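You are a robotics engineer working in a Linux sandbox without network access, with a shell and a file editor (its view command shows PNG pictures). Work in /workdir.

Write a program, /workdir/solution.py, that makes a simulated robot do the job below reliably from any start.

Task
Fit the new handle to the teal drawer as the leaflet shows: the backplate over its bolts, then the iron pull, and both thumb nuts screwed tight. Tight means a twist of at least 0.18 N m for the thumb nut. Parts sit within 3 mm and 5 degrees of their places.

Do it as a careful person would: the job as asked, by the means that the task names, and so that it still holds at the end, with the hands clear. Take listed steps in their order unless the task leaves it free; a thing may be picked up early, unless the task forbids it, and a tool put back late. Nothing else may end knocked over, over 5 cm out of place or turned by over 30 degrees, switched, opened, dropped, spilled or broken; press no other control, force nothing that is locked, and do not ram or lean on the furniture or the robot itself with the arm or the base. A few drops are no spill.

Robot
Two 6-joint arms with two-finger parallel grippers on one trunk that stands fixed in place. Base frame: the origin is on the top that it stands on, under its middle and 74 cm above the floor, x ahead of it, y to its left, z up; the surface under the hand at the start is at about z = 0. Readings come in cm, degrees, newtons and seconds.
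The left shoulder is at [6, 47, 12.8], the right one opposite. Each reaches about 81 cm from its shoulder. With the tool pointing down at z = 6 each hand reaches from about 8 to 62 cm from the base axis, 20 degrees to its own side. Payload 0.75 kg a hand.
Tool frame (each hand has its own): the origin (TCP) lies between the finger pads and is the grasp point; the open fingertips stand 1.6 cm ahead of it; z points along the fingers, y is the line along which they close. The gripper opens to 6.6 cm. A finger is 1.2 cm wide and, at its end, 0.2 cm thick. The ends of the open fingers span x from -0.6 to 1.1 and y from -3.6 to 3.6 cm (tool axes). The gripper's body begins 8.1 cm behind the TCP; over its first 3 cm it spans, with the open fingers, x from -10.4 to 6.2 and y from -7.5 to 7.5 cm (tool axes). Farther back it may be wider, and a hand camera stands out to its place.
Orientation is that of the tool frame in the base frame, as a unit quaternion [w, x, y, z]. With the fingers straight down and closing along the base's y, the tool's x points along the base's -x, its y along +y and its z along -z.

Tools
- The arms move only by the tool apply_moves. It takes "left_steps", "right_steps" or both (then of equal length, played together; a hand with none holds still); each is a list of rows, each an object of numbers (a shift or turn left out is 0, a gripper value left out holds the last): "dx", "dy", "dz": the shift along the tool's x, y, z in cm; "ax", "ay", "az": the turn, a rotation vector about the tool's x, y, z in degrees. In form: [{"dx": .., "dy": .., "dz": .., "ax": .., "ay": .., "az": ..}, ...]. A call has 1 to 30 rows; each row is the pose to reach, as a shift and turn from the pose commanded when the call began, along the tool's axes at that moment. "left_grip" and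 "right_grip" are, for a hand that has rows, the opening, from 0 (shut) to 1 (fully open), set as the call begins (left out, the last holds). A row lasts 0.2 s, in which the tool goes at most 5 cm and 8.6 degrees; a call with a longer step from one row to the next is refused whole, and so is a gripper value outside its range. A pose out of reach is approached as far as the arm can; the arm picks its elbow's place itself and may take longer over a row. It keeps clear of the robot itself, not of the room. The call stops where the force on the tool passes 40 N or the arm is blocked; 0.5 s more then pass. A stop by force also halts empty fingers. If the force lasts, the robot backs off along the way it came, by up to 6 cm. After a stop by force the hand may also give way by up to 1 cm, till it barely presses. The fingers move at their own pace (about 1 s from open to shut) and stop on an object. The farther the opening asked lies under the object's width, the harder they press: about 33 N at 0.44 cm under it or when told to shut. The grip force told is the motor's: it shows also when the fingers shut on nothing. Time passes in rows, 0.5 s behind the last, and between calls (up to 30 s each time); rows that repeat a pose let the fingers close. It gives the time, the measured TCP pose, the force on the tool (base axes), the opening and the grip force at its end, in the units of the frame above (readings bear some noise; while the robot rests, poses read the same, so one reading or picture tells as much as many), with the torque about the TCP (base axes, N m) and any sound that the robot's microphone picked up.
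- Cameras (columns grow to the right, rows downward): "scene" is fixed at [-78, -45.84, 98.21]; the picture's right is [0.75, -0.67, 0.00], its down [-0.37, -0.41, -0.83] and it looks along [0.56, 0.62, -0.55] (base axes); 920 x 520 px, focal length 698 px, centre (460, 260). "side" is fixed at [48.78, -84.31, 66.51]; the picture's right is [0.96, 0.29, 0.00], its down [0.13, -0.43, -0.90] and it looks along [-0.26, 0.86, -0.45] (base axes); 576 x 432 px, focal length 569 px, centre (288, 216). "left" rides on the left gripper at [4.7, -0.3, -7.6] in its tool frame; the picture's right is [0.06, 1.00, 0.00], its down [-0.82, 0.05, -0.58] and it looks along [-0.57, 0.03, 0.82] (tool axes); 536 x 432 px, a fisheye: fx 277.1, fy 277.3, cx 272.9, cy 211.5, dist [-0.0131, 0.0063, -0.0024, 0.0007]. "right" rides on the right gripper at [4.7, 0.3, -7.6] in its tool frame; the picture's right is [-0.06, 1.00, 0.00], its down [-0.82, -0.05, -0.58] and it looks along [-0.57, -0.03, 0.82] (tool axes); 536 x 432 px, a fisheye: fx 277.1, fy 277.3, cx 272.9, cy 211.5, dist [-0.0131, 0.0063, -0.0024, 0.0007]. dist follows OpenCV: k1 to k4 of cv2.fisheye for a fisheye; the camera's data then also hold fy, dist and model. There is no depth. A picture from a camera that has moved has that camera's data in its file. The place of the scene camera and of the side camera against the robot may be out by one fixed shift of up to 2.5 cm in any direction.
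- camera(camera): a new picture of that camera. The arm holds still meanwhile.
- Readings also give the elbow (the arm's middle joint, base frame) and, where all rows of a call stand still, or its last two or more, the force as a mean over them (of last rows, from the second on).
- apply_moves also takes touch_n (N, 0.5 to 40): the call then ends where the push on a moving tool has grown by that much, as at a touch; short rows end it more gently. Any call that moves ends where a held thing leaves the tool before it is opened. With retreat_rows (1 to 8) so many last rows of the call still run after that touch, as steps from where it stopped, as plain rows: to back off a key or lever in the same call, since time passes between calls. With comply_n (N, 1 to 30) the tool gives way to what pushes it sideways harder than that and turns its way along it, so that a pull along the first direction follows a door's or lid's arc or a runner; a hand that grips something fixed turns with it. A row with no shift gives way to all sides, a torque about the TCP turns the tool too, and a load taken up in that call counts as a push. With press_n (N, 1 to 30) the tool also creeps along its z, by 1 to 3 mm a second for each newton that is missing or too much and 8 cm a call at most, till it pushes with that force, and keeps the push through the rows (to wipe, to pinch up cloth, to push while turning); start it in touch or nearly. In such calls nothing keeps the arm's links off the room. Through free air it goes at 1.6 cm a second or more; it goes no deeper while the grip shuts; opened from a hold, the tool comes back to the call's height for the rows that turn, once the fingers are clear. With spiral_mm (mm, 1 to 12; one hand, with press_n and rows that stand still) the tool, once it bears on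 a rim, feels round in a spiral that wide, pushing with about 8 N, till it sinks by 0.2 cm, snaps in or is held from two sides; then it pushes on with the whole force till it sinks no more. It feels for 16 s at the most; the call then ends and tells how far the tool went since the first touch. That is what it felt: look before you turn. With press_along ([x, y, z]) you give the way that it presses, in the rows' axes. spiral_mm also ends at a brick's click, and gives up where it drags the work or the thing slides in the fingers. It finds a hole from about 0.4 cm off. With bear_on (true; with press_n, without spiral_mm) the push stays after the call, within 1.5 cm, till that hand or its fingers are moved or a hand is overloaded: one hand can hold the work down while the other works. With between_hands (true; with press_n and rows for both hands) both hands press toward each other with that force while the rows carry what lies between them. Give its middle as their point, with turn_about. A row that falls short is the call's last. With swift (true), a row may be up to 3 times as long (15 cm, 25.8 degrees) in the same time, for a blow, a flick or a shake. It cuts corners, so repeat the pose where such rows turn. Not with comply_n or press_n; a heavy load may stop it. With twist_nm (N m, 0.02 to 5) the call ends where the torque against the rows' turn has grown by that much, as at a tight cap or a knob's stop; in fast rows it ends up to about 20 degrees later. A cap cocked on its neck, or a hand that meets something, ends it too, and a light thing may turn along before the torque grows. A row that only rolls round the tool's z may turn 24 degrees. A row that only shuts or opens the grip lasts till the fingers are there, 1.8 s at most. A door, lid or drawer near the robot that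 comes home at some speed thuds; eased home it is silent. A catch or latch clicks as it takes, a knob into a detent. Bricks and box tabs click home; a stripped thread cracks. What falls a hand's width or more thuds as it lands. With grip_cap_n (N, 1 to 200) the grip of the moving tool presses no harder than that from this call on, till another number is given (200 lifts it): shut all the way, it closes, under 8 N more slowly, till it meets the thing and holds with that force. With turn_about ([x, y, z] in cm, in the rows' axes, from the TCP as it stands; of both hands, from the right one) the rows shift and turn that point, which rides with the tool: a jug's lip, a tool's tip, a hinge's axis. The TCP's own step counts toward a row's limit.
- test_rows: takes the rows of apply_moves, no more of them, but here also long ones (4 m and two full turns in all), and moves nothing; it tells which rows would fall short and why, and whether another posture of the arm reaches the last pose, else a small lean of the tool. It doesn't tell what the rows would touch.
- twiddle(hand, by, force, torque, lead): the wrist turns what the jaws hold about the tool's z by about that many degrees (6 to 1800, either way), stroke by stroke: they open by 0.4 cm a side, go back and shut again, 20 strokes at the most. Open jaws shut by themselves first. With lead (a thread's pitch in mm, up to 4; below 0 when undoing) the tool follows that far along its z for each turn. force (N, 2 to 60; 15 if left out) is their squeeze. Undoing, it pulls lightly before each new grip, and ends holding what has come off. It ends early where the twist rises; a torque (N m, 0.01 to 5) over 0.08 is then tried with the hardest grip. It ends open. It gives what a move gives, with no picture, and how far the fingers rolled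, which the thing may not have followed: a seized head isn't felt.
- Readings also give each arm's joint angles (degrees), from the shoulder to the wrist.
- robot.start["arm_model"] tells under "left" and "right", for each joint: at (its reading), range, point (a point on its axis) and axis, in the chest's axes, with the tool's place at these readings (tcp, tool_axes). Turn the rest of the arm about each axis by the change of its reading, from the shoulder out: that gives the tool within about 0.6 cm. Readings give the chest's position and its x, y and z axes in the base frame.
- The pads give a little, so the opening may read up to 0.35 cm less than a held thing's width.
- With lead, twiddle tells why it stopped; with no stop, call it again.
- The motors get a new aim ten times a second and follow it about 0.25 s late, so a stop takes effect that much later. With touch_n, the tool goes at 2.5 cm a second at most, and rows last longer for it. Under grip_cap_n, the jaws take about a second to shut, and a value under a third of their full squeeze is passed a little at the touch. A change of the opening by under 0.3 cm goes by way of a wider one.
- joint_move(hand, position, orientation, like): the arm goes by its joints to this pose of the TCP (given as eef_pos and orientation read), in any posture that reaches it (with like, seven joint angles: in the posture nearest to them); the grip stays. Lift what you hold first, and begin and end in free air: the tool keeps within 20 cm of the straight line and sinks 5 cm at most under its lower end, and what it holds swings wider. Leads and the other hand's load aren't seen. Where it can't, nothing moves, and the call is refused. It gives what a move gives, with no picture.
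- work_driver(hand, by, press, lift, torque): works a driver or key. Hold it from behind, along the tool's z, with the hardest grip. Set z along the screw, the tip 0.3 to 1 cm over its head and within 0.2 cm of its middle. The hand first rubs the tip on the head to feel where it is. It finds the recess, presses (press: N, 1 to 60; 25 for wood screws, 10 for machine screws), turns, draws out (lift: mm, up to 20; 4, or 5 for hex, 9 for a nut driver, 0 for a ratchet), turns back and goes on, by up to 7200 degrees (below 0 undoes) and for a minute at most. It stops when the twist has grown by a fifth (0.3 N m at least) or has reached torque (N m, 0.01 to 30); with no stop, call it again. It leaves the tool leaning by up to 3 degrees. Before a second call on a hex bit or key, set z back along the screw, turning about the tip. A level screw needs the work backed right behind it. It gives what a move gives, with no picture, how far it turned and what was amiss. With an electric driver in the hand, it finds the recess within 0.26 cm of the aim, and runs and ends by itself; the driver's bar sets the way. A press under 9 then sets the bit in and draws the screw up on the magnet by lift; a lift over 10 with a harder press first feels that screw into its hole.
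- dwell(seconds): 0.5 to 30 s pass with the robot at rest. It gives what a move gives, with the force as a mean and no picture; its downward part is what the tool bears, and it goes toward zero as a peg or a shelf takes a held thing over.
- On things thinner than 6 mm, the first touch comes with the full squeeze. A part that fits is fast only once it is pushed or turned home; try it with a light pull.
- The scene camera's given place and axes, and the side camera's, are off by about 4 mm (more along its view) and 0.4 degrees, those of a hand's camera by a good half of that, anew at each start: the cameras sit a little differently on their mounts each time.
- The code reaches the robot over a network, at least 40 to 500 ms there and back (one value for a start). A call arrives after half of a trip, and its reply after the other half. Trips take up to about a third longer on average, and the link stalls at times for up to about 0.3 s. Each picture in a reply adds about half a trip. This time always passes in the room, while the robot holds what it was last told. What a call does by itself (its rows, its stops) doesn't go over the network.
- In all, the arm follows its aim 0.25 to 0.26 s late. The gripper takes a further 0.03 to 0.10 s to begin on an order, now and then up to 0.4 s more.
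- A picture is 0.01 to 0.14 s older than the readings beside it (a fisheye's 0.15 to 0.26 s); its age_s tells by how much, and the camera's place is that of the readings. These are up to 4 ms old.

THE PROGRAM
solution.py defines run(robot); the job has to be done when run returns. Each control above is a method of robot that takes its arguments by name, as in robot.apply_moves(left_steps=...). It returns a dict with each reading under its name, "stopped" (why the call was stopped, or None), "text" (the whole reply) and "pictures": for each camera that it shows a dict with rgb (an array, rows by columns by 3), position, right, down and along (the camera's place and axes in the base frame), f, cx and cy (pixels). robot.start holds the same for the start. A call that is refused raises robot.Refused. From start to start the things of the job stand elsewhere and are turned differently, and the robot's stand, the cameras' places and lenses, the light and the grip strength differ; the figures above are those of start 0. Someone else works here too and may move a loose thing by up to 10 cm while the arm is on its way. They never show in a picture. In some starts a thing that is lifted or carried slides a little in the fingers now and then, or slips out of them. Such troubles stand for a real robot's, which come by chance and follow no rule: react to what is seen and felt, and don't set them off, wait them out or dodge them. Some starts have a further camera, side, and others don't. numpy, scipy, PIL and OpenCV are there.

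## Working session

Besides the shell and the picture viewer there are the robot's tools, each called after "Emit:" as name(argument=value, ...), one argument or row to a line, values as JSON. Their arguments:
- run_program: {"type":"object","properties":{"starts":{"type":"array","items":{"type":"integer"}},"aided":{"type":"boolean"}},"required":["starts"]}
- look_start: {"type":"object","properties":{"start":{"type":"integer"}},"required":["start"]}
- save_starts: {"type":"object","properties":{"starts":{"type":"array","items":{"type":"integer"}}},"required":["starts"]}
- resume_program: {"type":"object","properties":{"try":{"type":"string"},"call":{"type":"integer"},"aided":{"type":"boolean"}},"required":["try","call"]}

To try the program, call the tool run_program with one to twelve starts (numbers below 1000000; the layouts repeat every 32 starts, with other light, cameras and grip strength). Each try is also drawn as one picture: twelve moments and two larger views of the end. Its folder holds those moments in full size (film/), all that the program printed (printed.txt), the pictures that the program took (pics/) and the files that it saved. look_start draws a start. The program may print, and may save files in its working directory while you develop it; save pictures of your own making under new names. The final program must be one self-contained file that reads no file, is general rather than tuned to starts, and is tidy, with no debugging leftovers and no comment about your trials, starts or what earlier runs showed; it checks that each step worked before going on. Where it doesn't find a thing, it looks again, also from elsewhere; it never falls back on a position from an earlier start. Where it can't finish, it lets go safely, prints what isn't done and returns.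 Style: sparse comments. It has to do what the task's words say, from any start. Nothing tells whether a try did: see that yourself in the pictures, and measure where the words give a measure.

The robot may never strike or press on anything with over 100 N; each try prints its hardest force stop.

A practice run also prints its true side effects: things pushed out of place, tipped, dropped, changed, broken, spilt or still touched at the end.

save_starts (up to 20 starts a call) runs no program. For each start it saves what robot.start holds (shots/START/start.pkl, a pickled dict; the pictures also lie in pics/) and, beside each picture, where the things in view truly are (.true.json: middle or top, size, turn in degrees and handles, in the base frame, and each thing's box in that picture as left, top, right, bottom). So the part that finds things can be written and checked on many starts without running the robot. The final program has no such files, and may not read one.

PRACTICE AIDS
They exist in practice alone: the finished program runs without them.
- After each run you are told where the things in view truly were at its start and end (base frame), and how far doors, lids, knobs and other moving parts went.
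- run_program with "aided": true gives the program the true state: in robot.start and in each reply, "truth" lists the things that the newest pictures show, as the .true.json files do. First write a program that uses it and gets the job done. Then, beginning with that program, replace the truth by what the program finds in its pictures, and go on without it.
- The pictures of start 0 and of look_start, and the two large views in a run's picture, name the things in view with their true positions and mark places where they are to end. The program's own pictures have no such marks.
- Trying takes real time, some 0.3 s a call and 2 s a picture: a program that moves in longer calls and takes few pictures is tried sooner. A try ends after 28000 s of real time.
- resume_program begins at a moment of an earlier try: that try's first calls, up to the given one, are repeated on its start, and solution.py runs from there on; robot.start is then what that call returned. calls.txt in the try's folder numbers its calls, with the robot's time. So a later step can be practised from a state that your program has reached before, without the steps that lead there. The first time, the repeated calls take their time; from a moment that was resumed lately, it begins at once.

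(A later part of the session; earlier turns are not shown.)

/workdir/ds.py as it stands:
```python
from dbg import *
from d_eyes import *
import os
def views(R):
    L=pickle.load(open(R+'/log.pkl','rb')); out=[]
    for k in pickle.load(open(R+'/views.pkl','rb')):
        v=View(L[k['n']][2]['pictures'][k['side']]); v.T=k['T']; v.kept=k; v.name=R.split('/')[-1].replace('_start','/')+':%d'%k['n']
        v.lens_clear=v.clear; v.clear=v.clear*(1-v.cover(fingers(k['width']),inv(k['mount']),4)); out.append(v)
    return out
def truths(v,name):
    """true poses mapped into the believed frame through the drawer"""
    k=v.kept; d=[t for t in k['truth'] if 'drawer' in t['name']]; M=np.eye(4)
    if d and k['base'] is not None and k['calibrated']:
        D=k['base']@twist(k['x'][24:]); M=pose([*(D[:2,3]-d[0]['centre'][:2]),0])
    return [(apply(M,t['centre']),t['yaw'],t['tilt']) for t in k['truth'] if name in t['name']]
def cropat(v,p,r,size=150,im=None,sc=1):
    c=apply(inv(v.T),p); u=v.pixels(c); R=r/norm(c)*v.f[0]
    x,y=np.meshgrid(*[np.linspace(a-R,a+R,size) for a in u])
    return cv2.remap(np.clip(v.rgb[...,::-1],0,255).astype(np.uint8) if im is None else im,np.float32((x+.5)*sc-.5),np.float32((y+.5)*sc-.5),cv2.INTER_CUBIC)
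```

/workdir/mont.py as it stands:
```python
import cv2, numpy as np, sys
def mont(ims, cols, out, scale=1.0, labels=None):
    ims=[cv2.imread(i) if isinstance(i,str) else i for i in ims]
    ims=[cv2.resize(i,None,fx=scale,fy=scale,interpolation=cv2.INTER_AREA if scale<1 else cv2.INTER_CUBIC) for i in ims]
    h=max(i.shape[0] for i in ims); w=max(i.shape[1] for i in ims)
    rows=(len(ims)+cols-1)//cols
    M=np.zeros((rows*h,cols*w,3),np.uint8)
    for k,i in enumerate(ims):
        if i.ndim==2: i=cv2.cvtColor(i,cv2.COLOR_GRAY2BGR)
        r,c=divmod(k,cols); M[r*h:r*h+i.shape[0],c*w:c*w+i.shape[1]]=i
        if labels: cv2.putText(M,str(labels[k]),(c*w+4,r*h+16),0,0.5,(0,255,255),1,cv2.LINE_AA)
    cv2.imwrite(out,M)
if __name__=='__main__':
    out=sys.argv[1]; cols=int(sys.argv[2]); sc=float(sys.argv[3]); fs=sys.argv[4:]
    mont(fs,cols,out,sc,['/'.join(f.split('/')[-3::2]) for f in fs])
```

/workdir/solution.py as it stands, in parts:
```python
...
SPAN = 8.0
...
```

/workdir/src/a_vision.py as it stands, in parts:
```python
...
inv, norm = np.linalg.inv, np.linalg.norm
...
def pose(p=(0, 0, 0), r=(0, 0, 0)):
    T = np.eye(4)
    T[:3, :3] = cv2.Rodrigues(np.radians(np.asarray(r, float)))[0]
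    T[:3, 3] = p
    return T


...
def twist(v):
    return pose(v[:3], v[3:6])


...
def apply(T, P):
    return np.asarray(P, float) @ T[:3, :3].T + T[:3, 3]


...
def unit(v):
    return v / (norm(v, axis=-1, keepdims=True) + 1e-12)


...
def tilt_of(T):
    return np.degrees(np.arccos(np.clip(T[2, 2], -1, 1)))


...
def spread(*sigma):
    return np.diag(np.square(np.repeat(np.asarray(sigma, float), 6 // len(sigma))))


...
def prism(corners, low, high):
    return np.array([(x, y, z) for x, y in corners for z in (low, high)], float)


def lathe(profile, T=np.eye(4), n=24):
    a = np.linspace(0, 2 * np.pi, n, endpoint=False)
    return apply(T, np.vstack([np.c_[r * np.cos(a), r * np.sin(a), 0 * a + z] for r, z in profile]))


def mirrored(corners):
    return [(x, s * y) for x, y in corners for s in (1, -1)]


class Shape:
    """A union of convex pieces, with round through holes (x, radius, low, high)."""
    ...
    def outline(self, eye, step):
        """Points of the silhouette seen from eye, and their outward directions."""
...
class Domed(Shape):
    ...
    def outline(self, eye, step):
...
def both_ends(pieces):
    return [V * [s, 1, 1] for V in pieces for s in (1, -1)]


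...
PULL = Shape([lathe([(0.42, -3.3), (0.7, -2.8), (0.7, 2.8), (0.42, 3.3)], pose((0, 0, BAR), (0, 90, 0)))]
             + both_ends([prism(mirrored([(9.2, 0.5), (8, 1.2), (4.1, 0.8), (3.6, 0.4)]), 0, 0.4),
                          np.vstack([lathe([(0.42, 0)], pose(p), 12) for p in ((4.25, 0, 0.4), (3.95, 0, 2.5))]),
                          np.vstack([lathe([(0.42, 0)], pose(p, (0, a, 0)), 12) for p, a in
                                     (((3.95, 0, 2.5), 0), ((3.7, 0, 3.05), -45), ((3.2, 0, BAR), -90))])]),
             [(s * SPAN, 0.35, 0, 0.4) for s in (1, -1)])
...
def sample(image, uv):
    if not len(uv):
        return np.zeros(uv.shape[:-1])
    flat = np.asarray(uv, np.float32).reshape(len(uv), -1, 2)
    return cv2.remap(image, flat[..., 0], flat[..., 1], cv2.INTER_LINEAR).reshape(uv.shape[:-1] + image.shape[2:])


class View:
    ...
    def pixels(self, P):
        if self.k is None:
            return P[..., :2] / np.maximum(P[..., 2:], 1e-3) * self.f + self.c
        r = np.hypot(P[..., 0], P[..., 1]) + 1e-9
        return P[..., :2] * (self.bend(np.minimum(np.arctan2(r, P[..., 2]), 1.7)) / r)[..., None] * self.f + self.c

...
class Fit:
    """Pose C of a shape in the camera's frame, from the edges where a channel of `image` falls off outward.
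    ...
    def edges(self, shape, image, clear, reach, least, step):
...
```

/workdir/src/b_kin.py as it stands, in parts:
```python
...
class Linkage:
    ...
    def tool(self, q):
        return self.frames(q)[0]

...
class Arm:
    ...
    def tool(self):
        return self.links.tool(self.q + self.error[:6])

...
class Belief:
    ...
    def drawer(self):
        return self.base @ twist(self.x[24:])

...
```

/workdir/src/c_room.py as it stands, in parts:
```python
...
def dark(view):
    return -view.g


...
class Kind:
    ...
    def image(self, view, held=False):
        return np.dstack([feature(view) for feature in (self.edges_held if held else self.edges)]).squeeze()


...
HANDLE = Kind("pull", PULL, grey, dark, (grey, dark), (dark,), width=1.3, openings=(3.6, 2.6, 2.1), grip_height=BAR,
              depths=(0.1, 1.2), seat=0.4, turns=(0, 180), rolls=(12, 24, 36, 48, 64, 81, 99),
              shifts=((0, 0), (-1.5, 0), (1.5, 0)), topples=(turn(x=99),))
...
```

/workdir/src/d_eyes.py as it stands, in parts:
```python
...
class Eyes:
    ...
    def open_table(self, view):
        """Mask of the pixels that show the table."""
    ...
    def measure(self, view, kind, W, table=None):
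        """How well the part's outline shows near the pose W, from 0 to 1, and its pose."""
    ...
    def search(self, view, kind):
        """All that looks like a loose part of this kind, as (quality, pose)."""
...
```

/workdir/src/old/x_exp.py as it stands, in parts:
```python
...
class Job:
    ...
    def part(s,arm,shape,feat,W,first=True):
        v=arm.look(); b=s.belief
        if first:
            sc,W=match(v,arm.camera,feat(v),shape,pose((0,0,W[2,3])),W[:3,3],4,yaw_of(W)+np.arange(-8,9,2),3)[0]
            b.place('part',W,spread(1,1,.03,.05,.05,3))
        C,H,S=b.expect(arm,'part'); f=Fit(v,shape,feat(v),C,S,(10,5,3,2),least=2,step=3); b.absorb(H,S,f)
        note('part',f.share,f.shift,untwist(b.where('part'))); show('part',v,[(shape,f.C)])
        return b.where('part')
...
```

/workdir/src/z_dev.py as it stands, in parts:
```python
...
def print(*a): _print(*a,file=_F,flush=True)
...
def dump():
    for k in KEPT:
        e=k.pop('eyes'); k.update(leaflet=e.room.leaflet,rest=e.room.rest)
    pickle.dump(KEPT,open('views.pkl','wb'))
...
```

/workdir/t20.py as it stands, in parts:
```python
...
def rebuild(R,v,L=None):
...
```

View /workdir/runs/030_start20/film.png

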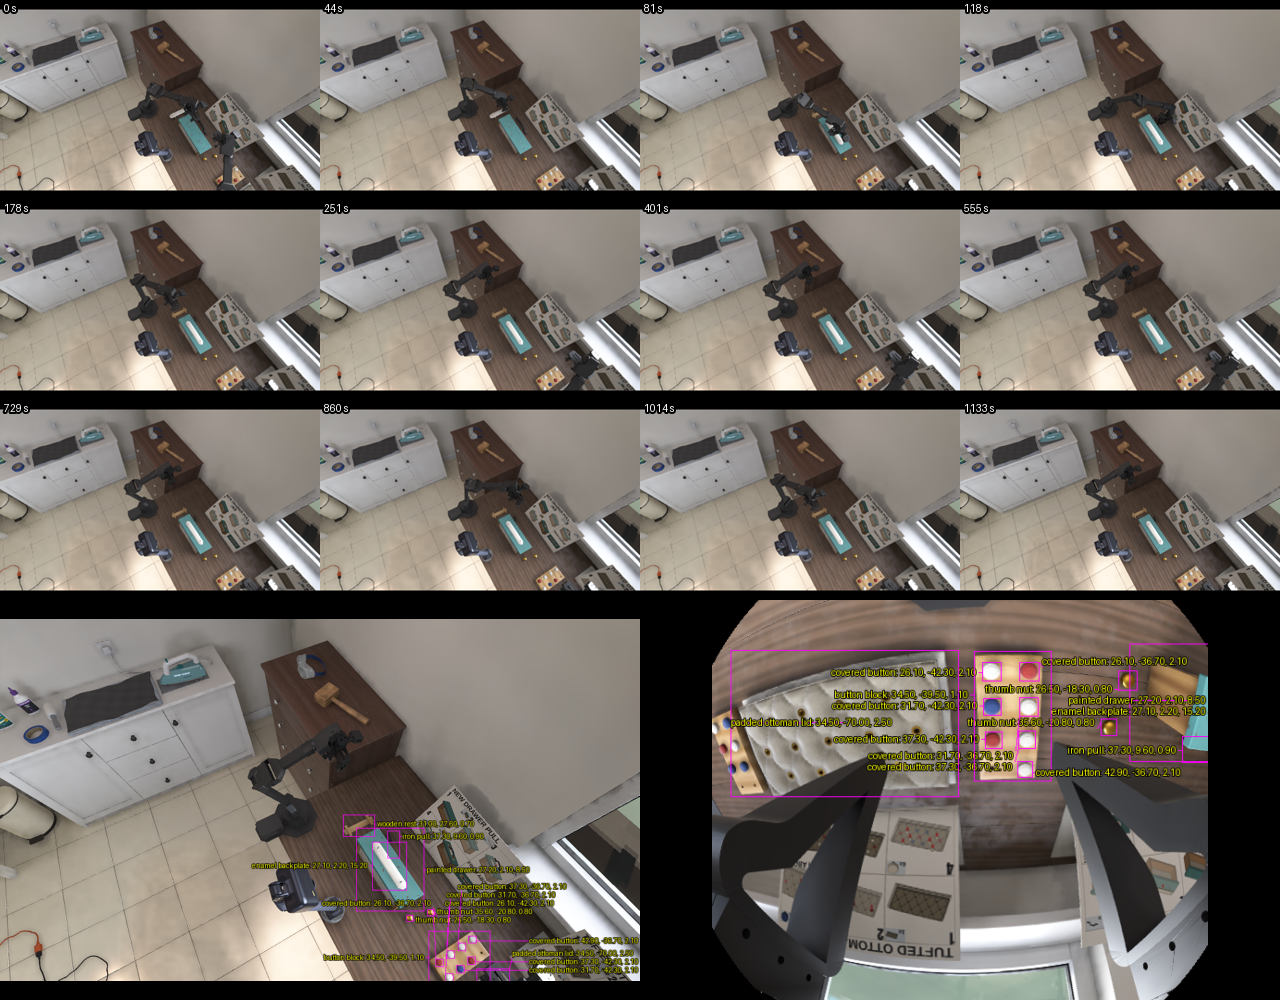

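```bash
cd /workdir && cat cm.py; ls runs/030_start20/ | grep part; python3 - <<'E'
import cv2,glob,numpy as np
fs=sorted(glob.glob('runs/030_start20/d*part.jpg'))
sel=[f for f in fs if any(f'd{n:03d}' in f for n in (69,131,187))]+glob.glob('runs/030_start20/d075*')+glob.glob('runs/030_start20/d066*')+glob.glob('runs/030_start20/d440*')[:1]
ims=[cv2.resize(cv2.imread(f),None,fx=.75,fy=.75,interpolation=cv2.INTER_AREA) for f in sel[:6]]
cv2.imwrite('v/a.png',np.vstack([np.hstack(ims[:3]),np.hstack(ims[3:6])]))
E
```

```text
import sys,cv2,glob
from mont import mont
# cm.py cols x0 y0 x1 y1 scale files
cols=int(sys.argv[1]); x0,y0,x1,y1=map(int,sys.argv[2:6]); sc=float(sys.argv[6]); fs=sys.argv[7:]
mont([cv2.imread(f)[y0:y1,x0:x1] for f in fs],cols,'v/a.png',sc,[f.split('/')[1][:3]+' '+f.split('/')[-1] for f in fs])
d018_013_part.jpg
d021_014_part.jpg
d024_015_part.jpg
d044_020_part.jpg
d047_021_part.jpg
d050_022_part.jpg
d053_024_part.jpg
d056_025_part.jpg
d059_026_part.jpg
d069_028_part.jpg
d131_060_part.jpg
d187_078_part.jpg
d235_093_part.jpg
d274_105_part.jpg
d329_123_part.jpg
d385_142_part.jpg
```

View /workdir/v/a.png

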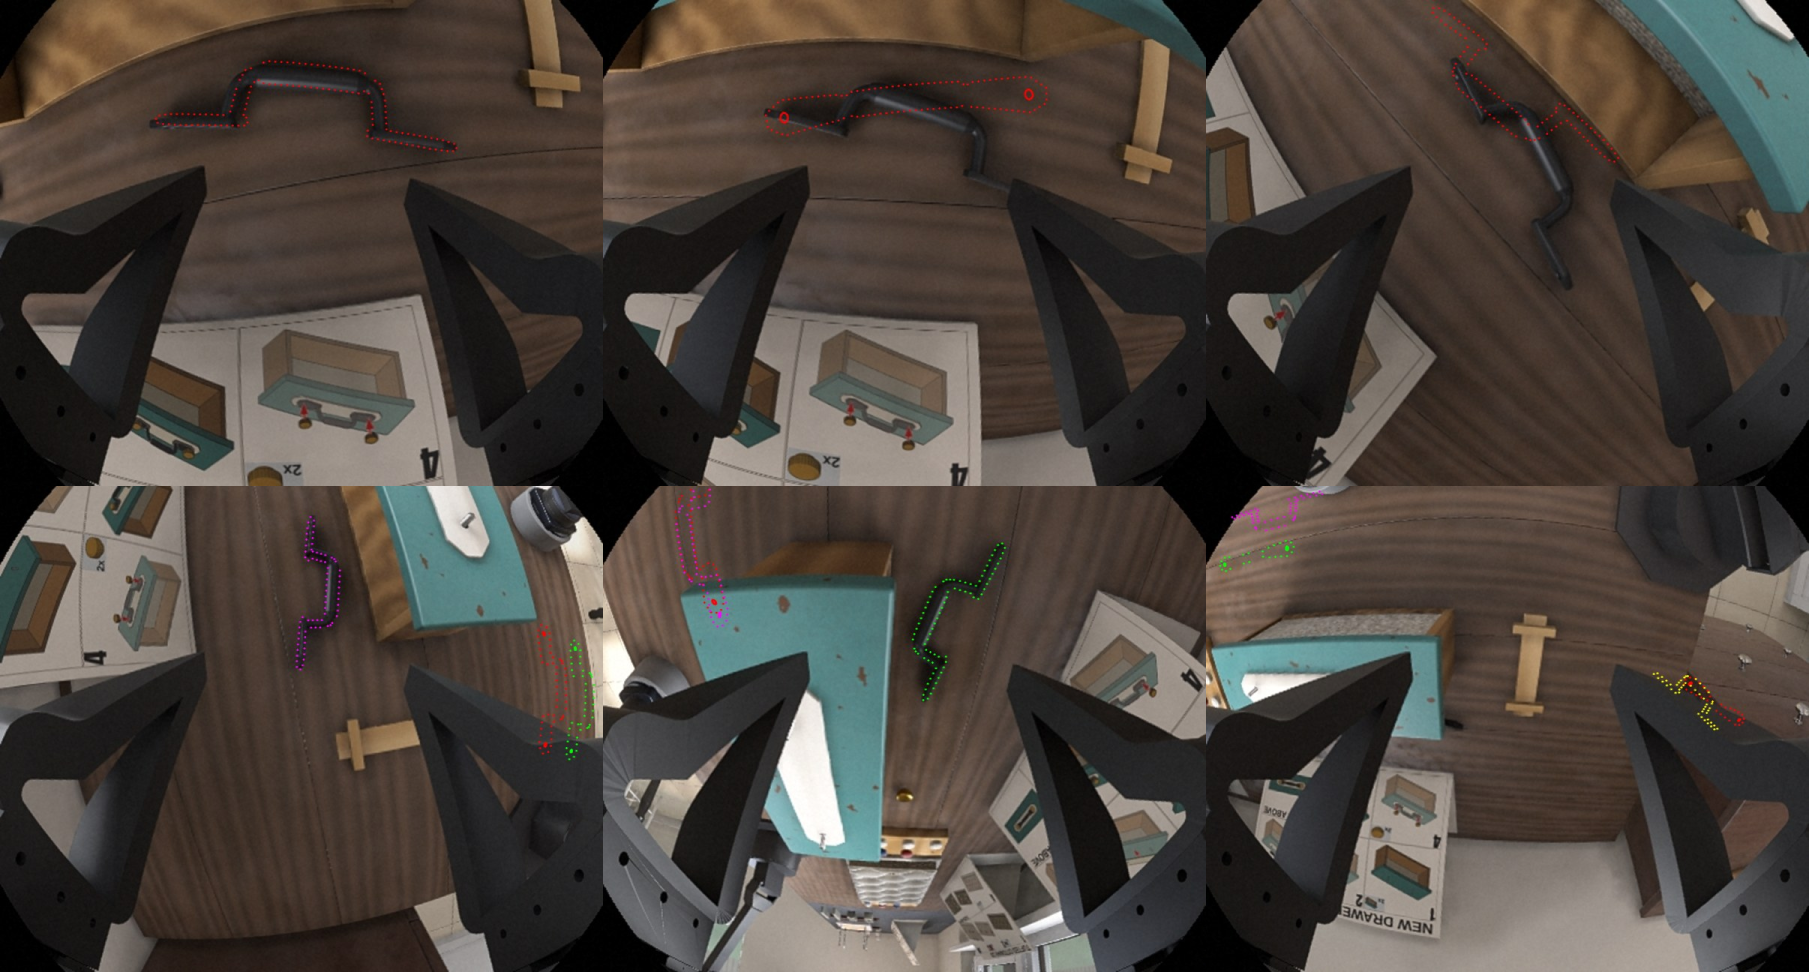

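```bash
cd /workdir && cat dbg.py | head -40; cat > t46.py <<'E'
from t20 import *
from c_room import *
ims=[]
for R,ns in (('runs/030_start20',(69,131,187,235)),('runs/024_start4',(99,156))):
    L=pickle.load(open(R+'/log.pkl','rb'))
    for v in views(R):
        if v.kept['n'] in ns:
            job,arm=rebuild(R,v,L); c=truths(v,'iron pull')[0][0]
            F=[f for f in job.eyes.search(v,HANDLE) if norm((f[1][:3,3]-c)[:2])<3 and tilt_of(f[1])>50]
            if not F: print(v.name,'none'); continue
            q,W=F[0]; q2,W=job.eyes.measure(v,HANDLE,W); C=inv(v.T)@W
            f=Fit(v,PULL,HANDLE.image(v),C,spread(.3,2),(4,2,2),step=3); print(v.name,round(q,2),round(q2,2),f.share,f.swell)
            sc=4; im=cv2.resize(np.clip(v.rgb[...,::-1]*2.3,0,255).astype(np.uint8),None,fx=sc,fy=sc,interpolation=cv2.INTER_CUBIC)
            for u in v.pixels(apply(C,PULL.outline(inv(C)[:3,3],3/v.f[0])[0])): cv2.circle(im,tuple(np.round(((u+.5)*sc-.5)*8).astype(int)),8,(0,0,255),-1,cv2.LINE_AA,3)
            ims.append(cropat(v,apply(W,(0,0,1.7)),10,600,im,sc))
ims+=[0*ims[0]]*(6-len(ims)); cv2.imwrite("v/a.png",np.vstack([np.hstack(ims[:3]),np.hstack(ims[3:6])]))
E
python3 t46.py
```

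```text
import sys; sys.path.insert(0,'/workdir/src')
import cv2, numpy as np, pickle, glob
from mont import mont
from a_vision import *
np.set_printoptions(precision=2,suppress=True,linewidth=220)
def draw(v,items,scale=2,gain=1.0):
    im=cv2.resize(np.clip(v.rgb[...,::-1]*gain,0,255).astype(np.uint8),None,fx=scale,fy=scale,interpolation=cv2.INTER_CUBIC)
    cols=[(0,0,255),(0,255,0),(255,0,255),(0,255,255),(255,128,0)]
    for k,(sh,C) in enumerate(items):
        P=sh if isinstance(sh,np.ndarray) else sh.outline(inv(C)[:3,3],3/v.f[0])[0]
        for u in v.pixels(apply(C,P)):
            if abs(u).max()<3000: cv2.circle(im,tuple(np.round(((u+.5)*scale-.5)*8).astype(int)),6,cols[k%5],-1,cv2.LINE_AA,3)
    return im
def readpose(r,h):
    q=r[h+'_orientation']; T=pose(r[h+'_eef_pos']); T[:3,:3]=Rotation.from_quat([*q[1:],q[0]]).as_matrix(); return T
def lastrun(k=-1): return sorted(glob.glob('/workdir/runs/*'),key=lambda s:int(s.split('/')[-1].split('_')[0]))[k]
030/20:69 0.54 0.46 0.4953271028037383 -0.09754524290038455
030/20:131 0.56 0.49 0.47540983606557374 0.23719757320986945
030/20:187 0.63 0.66 0.6722222222222223 0.28428201367072814
030/20:235 none
024/4:99 0.57 0.55 0.5824175824175825 0.06187281842553808
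024/4:156 none
```

View /workdir/v/a.png

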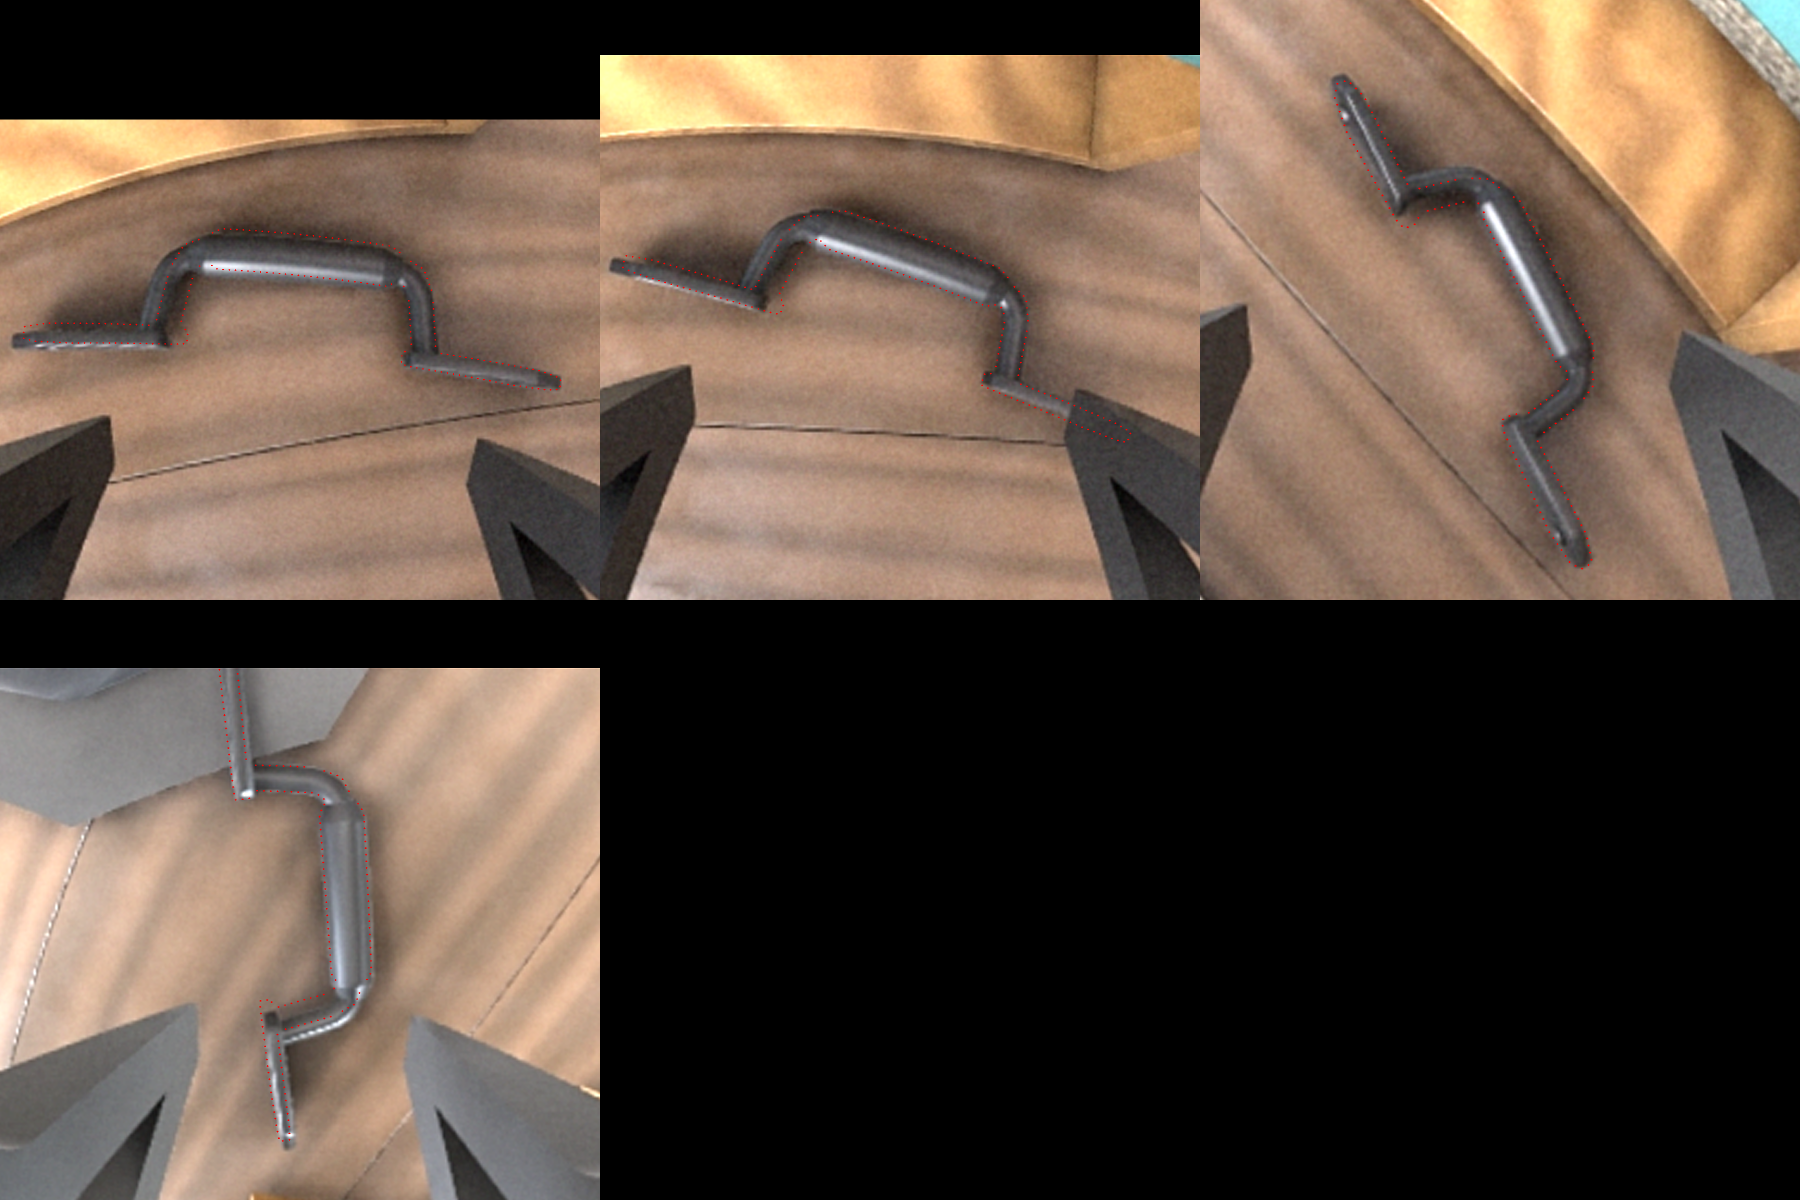

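```bash
cd /workdir && cat > t47.py <<'E'
from t20 import *
from c_room import *
import sys
def make(p):
    rb,Lb,Lc,rp,x1,x2,z2,x3,z3,B,xi,th=p
    return Shape([lathe([(rp, -Lc), (rb, -Lb), (rb, Lb), (rp, Lc)], pose((0, 0, B), (0, 90, 0)))]
             + both_ends([prism(mirrored([(9.2, 0.5), (8, 1.2), (xi+.5, 0.8), (xi, 0.4)]), 0, th),
                          np.vstack([lathe([(rp, 0)], pose(p), 12) for p in ((x1, 0, th), (x2, 0, z2))]),
                          np.vstack([lathe([(rp, 0)], pose(p, (0, a, 0)), 12) for p, a in
                                     (((x2, 0, z2), 0), ((x3, 0, z3), -45), ((Lc-.1, 0, B), -90))])]),
             [(s * SPAN, 0.35, 0, th) for s in (1, -1)])
P0=[.7,2.9,3.4,.38,4.55,4.3,2.4,4.0,3.0,3.27,4.0,.4]
if __name__=='__main__':
  S=make(P0); ims=[]
  for R,ns in (('runs/030_start20',(69,187)),('runs/024_start4',(99,))):
    L=pickle.load(open(R+'/log.pkl','rb'))
    for v in views(R):
        if v.kept['n'] in ns:
            job,arm=rebuild(R,v,L); c=truths(v,'iron pull')[0][0]
            q,W=[f for f in job.eyes.search(v,HANDLE) if norm((f[1][:3,3]-c)[:2])<3 and tilt_of(f[1])>50][0]; C=inv(v.T)@W
            img=cv2.GaussianBlur(200*(v.b-v.r)/(v.b+v.r+10),(0,0),.7)
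            f=Fit(v,S,img,C,spread(.5,3),(8,4,2,2),step=3); print(v.name,f.share,f.swell,f.shift); C=f.C
            x,z=np.meshgrid(np.arange(-10,10,1/90),np.arange(4.6,-.9,-1/90))
            im=np.clip(sample(v.rgb,v.pixels(apply(C,np.stack([x,0*x,z],-1))))[...,::-1]*2.5,0,255).astype(np.uint8).copy()
            eye=inv(C)[:3,3]; P=S.outline(eye,3/v.f[0])[0]; P=eye+(P-eye)*(-eye[1]/(P-eye)[:,1])[:,None]
            for a in P: cv2.circle(im,(int((a[0]+10)*90),int((4.6-a[2])*90)),2,(0,0,255),-1)
            ims.append(im)
  cv2.imwrite("v/a.png",np.vstack(ims))
E
python3 t47.py
```

```text
030/20:69 0.8104265402843602 0.44943699707544427 [ 0.25 -0.37 -0.11 -0.62  0.9  -0.28]
030/20:187 0.9162011173184358 0.26156554326653203 [ 0.3  -0.28  0.04 -1.33 -0.1  -0.07]
024/4:99 0.7359550561797753 1.0041784322406682 [-0.36 -0.2   0.1   1.84  0.38  0.13]
```

View /workdir/v/a.png

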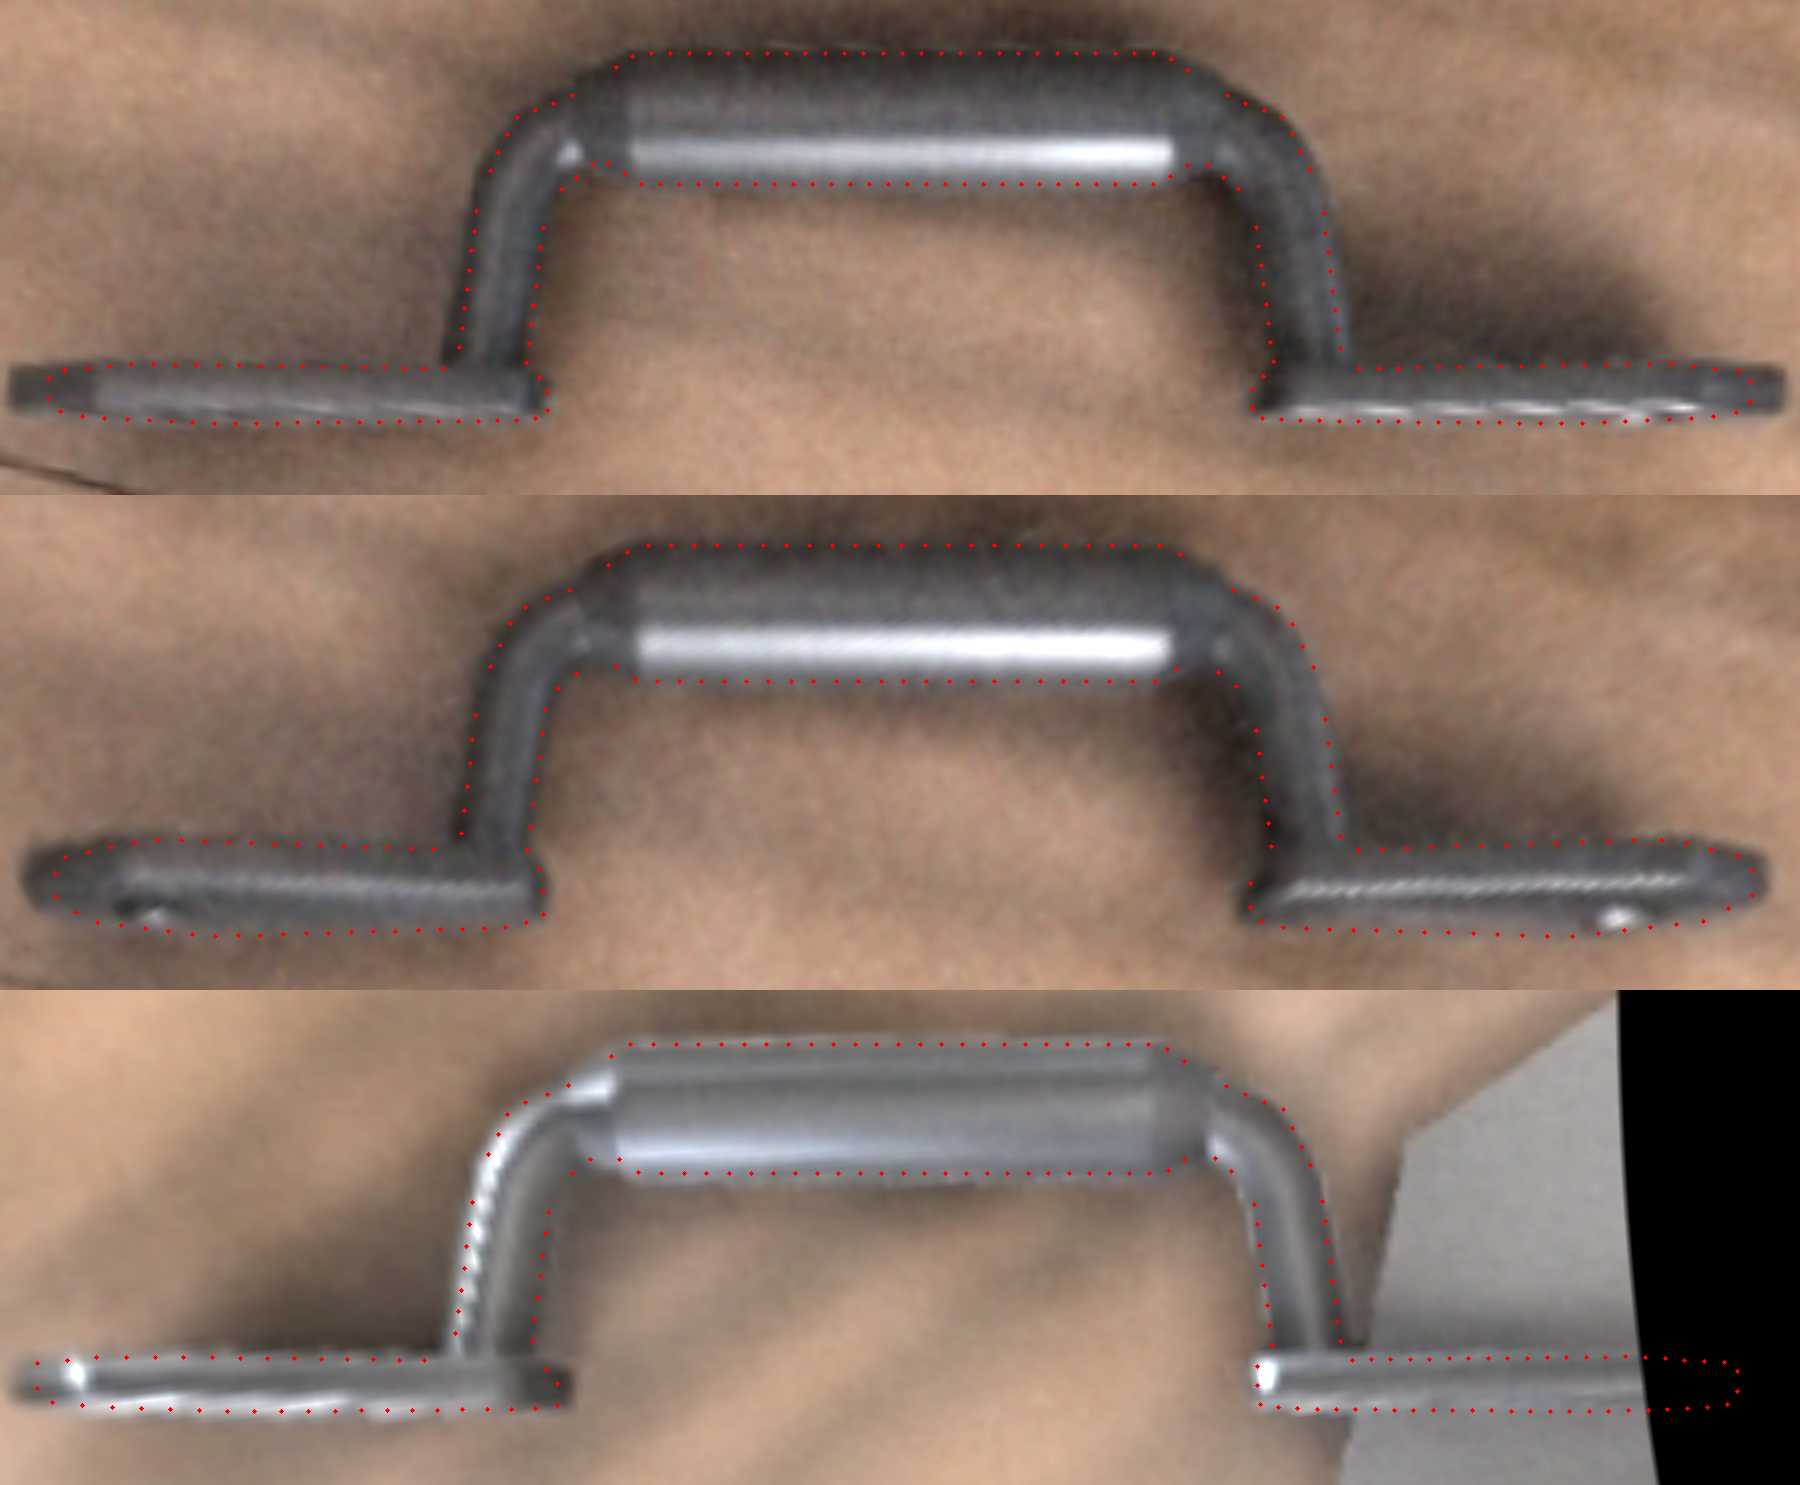

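```bash
cd /workdir && cat > t48.py <<'E'
from t20 import *
from c_room import *
D=[]
for R in sorted(glob.glob('runs/030_start*'))+['runs/024_start4','runs/029_start19','runs/028_start16','runs/028_start22','runs/028_start26','runs/028_start27','runs/028_start28','runs/028_start30']:
    L=pickle.load(open(R+'/log.pkl','rb')); cnt=0
    for v in views(R):
        k=v.kept; t=truths(v,'iron pull')
        if not t or not k['calibrated']: continue
        c,yaw,tilt=t[0]; P,F=k['parts'][1]; tag=None
        pc=apply(inv(v.T),c)
        if pc[2]<0.6*norm(pc) or norm(pc)>50: continue
        job,arm=rebuild(R,v,L)
        if k['load']=='pull': tag,W='held',arm.tool@arm.hold
        elif F is not None:
            if norm(pc)<24 and cnt<5 and not k['load']: tag,W='fitted',job.belief.drawer@F; cnt+=1
        elif c[2]<3 and not k['load']:
            if tilt>80:
                Fd=[f for f in job.eyes.search(v,HANDLE) if norm((f[1][:3,3]-c)[:2])<3 and tilt_of(f[1])>50]
                if Fd: tag,W='side',Fd[0][1]
            else: tag,W='table',pose([*c[:2],0],[0,0,yaw])
        if tag:
            pic=L[k['n']][2]['pictures'][k['side']]
            D.append(dict(tag=tag,name=v.name,pic=pic,T=v.T,clear=(v.clear if tag in('held','fitted') else job.eyes.open_table(v)).astype(bool),W=W,far=norm(pc),truth=(c,yaw,tilt)))
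pickle.dump(D,open('pull.pkl','wb'))
import collections; print(collections.Counter(d['tag'] for d in D))
E
python3 t48.py; cat > t49.py <<'E'
from t47 import *
D=pickle.load(open('pull.pkl','rb'))
def mk(d):
    v=View(d['pic']); v.T=d['T']; v.clear=d['clear'].astype(np.float32); return v
if __name__=='__main__':
  S=make(P0); ims=[]
  c=[d for d in D if d['tag']=='table' and d['far']<18]; c.sort(key=lambda d:-unit((inv(d['W'])@d['T'])[:3,3])[2])
  for d in c[:3]:
    v=mk(d); C=inv(v.T)@d['W']; f=Fit(v,S,cv2.GaussianBlur(200*(v.b-v.r)/(v.b+v.r+10),(0,0),.7),C,spread(.8,2),(16,8,4,2,2),step=3); C=f.C; print(d['name'],f.share,inv(C)[:3,3])
    x,y=np.meshgrid(np.arange(-10,10,1/90),np.arange(2,-2,-1/90))
    im=sample(v.rgb,v.pixels(apply(C,np.stack([x,y,0*x+.4],-1))))[...,::-1]; im=np.clip(im*140/im.mean(),0,255).astype(np.uint8).copy()
    eye=inv(C)[:3,3]; P=S.outline(eye,3/v.f[0])[0]; P=eye+(P-eye)*((.4-eye[2])/(P-eye)[:,2])[:,None]
    for a in P: cv2.circle(im,(int((a[0]+10)*90),int((2-a[1])*90)),2,(0,0,255),-1)
    ims.append(im)
  cv2.imwrite("v/a.png",np.vstack(ims))
E
python3 t49.py
```

```text
Counter({'table': 109, 'side': 86, 'fitted': 65, 'held': 46})
030/25:49 0.9158878504672897 [ 2.57  0.22 15.62]
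030/21:89 0.8717948717948718 [ 4.16  0.7  14.23]
030/25:52 0.8078602620087336 [ 3.09  0.12 12.2 ]
```

View /workdir/v/a.png

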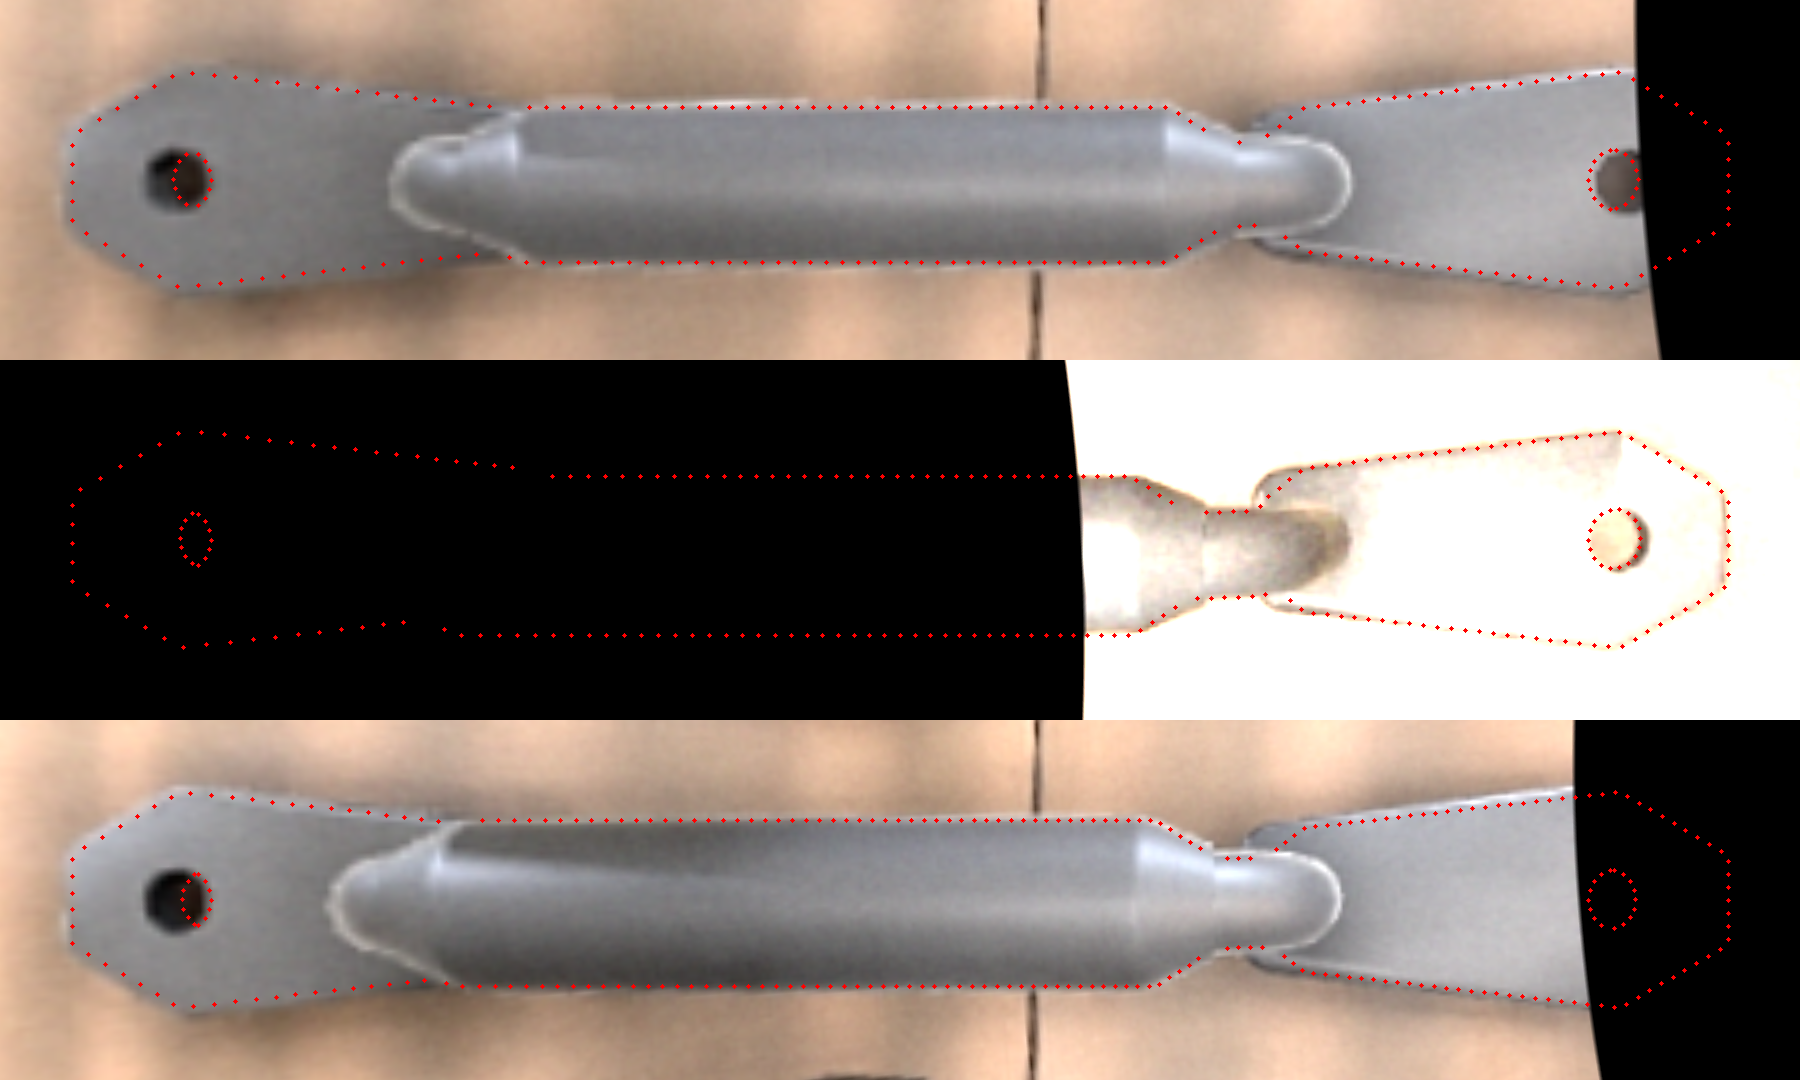

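```bash
cd /workdir && cat > t50.py <<'E'
from t49 import *
from scipy.spatial import cKDTree
def make(p):
    rb,Lb,Lc,rp,x1,x2,z2,x3,z3,B,xi,yi,xj,yj,xe,ye,yw=p; th=.4
    return Shape([lathe([(rp, -Lc), (rb, -Lb), (rb, Lb), (rp, Lc)], pose((0, 0, B), (0, 90, 0)))]
             + both_ends([prism(mirrored([(xe, ye), (8, yw), (xj, yj), (xi, yi)]), 0, th),
                          np.vstack([lathe([(rp, 0)], pose(p), 12) for p in ((x1, 0, th), (x2, 0, z2))]),
                          np.vstack([lathe([(rp, 0)], pose(p, (0, a, 0)), 12) for p, a in
                                     (((x2, 0, z2), 0), ((x3, 0, z3), -45), ((Lc-.1, 0, B), -90))])]),
             [(s * SPAN, 0.35, 0, th) for s in (1, -1)])
def hue(v): return 200*(v.b-v.r)/(v.b+v.r+10)
if __name__=='__main__':
  p=np.array([.7,2.8,3.35,.41,4.42,4.2,2.4,3.9,3.0,3.27,3.85,.55,4.2,.8,9.2,.5,1.2])
  U=[d for d in D if d['far']<(26 if d['tag']!='side' else 36)]; print(len(U))
  for d in U: d['C']=inv(d['T'])@d['W']
  for it in range(4):
    S=make(p); Ss=[make(p+e*.03) for e in np.eye(len(p))]; A=np.eye(len(p))/.1**2; b=np.zeros(len(p)); sh={}
    for d in U:
        v=mk(d); img={'fitted':dark(v),'held':dark(v)}.get(d['tag']); img=cv2.GaussianBlur(hue(v),(0,0),.7) if img is None else img
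        f=Fit(v,S,img,inv(d['T'])@d['W'],spread(.6,2),(10,6,4,2,2) if it==0 else (4,2,2),step=3,begin=d['C']); d['C']=C=f.C; sh.setdefault(d['tag'],[]).append(f.share)
        if f.share<.6: continue
        P,n,found,strong=f.edges(S,img,v.clear,2,3,3); P,n,found=P[strong],n[strong],found[strong]; eye=inv(C)[:3,3]
        def dist(S):
            uv=v.pixels(apply(C,S.outline(eye,.7/v.f[0])[0])); dd,i=cKDTree(uv).query(v.pixels(apply(C,P))); return ((uv[i]-found)*n).sum(1),dd
        r,_=dist(S); Js=[dist(s) for s in Ss]; ok=np.all([j[1]<1.5 for j in Js],0); J=np.array([(j[0]-r)/.03 for j in Js]).T; r=r+f.swell
        uv=v.pixels(apply(C,P)); K=np.c_[np.array([((v.pixels(apply(C@twist(e*1e-3),P))-uv)*n).sum(1)/1e-3 for e in np.eye(6)]).T,np.ones(len(r))]
        w=ok/(1+(r/1.0)**2)**2; KK=inv(K.T@(w[:,None]*K)+np.diag([3,3,3,.25,.25,.25,8])); JK=J.T@(w[:,None]*K)
        A+=J.T@(w[:,None]*J)-JK@KK@JK.T; b+=J.T@(w*r)-JK@KK@K.T@(w*r)
    p=p-1.3*np.linalg.solve(A,b); print({k:round(np.mean(x),3) for k,x in sh.items()},p)
E
time python3 t50.py
```

```text
212
{'table': np.float64(0.733), 'held': np.float64(0.81), 'fitted': np.float64(0.692), 'side': np.float64(0.791)} [0.71 2.8  3.45 0.42 4.49 4.17 2.39 3.87 2.89 3.2  3.84 0.57 4.17 0.8  9.21 0.53 1.24]
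{'table': np.float64(0.754), 'held': np.float64(0.887), 'fitted': np.float64(0.738), 'side': np.float64(0.826)} [0.72 2.8  3.5  0.42 4.51 4.13 2.41 3.86 2.81 3.17 3.83 0.59 4.13 0.8  9.22 0.55 1.25]
{'table': np.float64(0.756), 'held': np.float64(0.907), 'fitted': np.float64(0.743), 'side': np.float64(0.833)} [0.73 2.8  3.51 0.43 4.51 4.12 2.44 3.86 2.79 3.16 3.82 0.6  4.1  0.81 9.23 0.56 1.26]
{'table': np.float64(0.755), 'held': np.float64(0.912), 'fitted': np.float64(0.742), 'side': np.float64(0.834)} [0.73 2.8  3.51 0.43 4.51 4.1  2.49 3.85 2.79 3.17 3.82 0.6  4.08 0.81 9.24 0.57 1.27]
real	1m14.593s
user	1m12.941s
sys	0m1.799s
```

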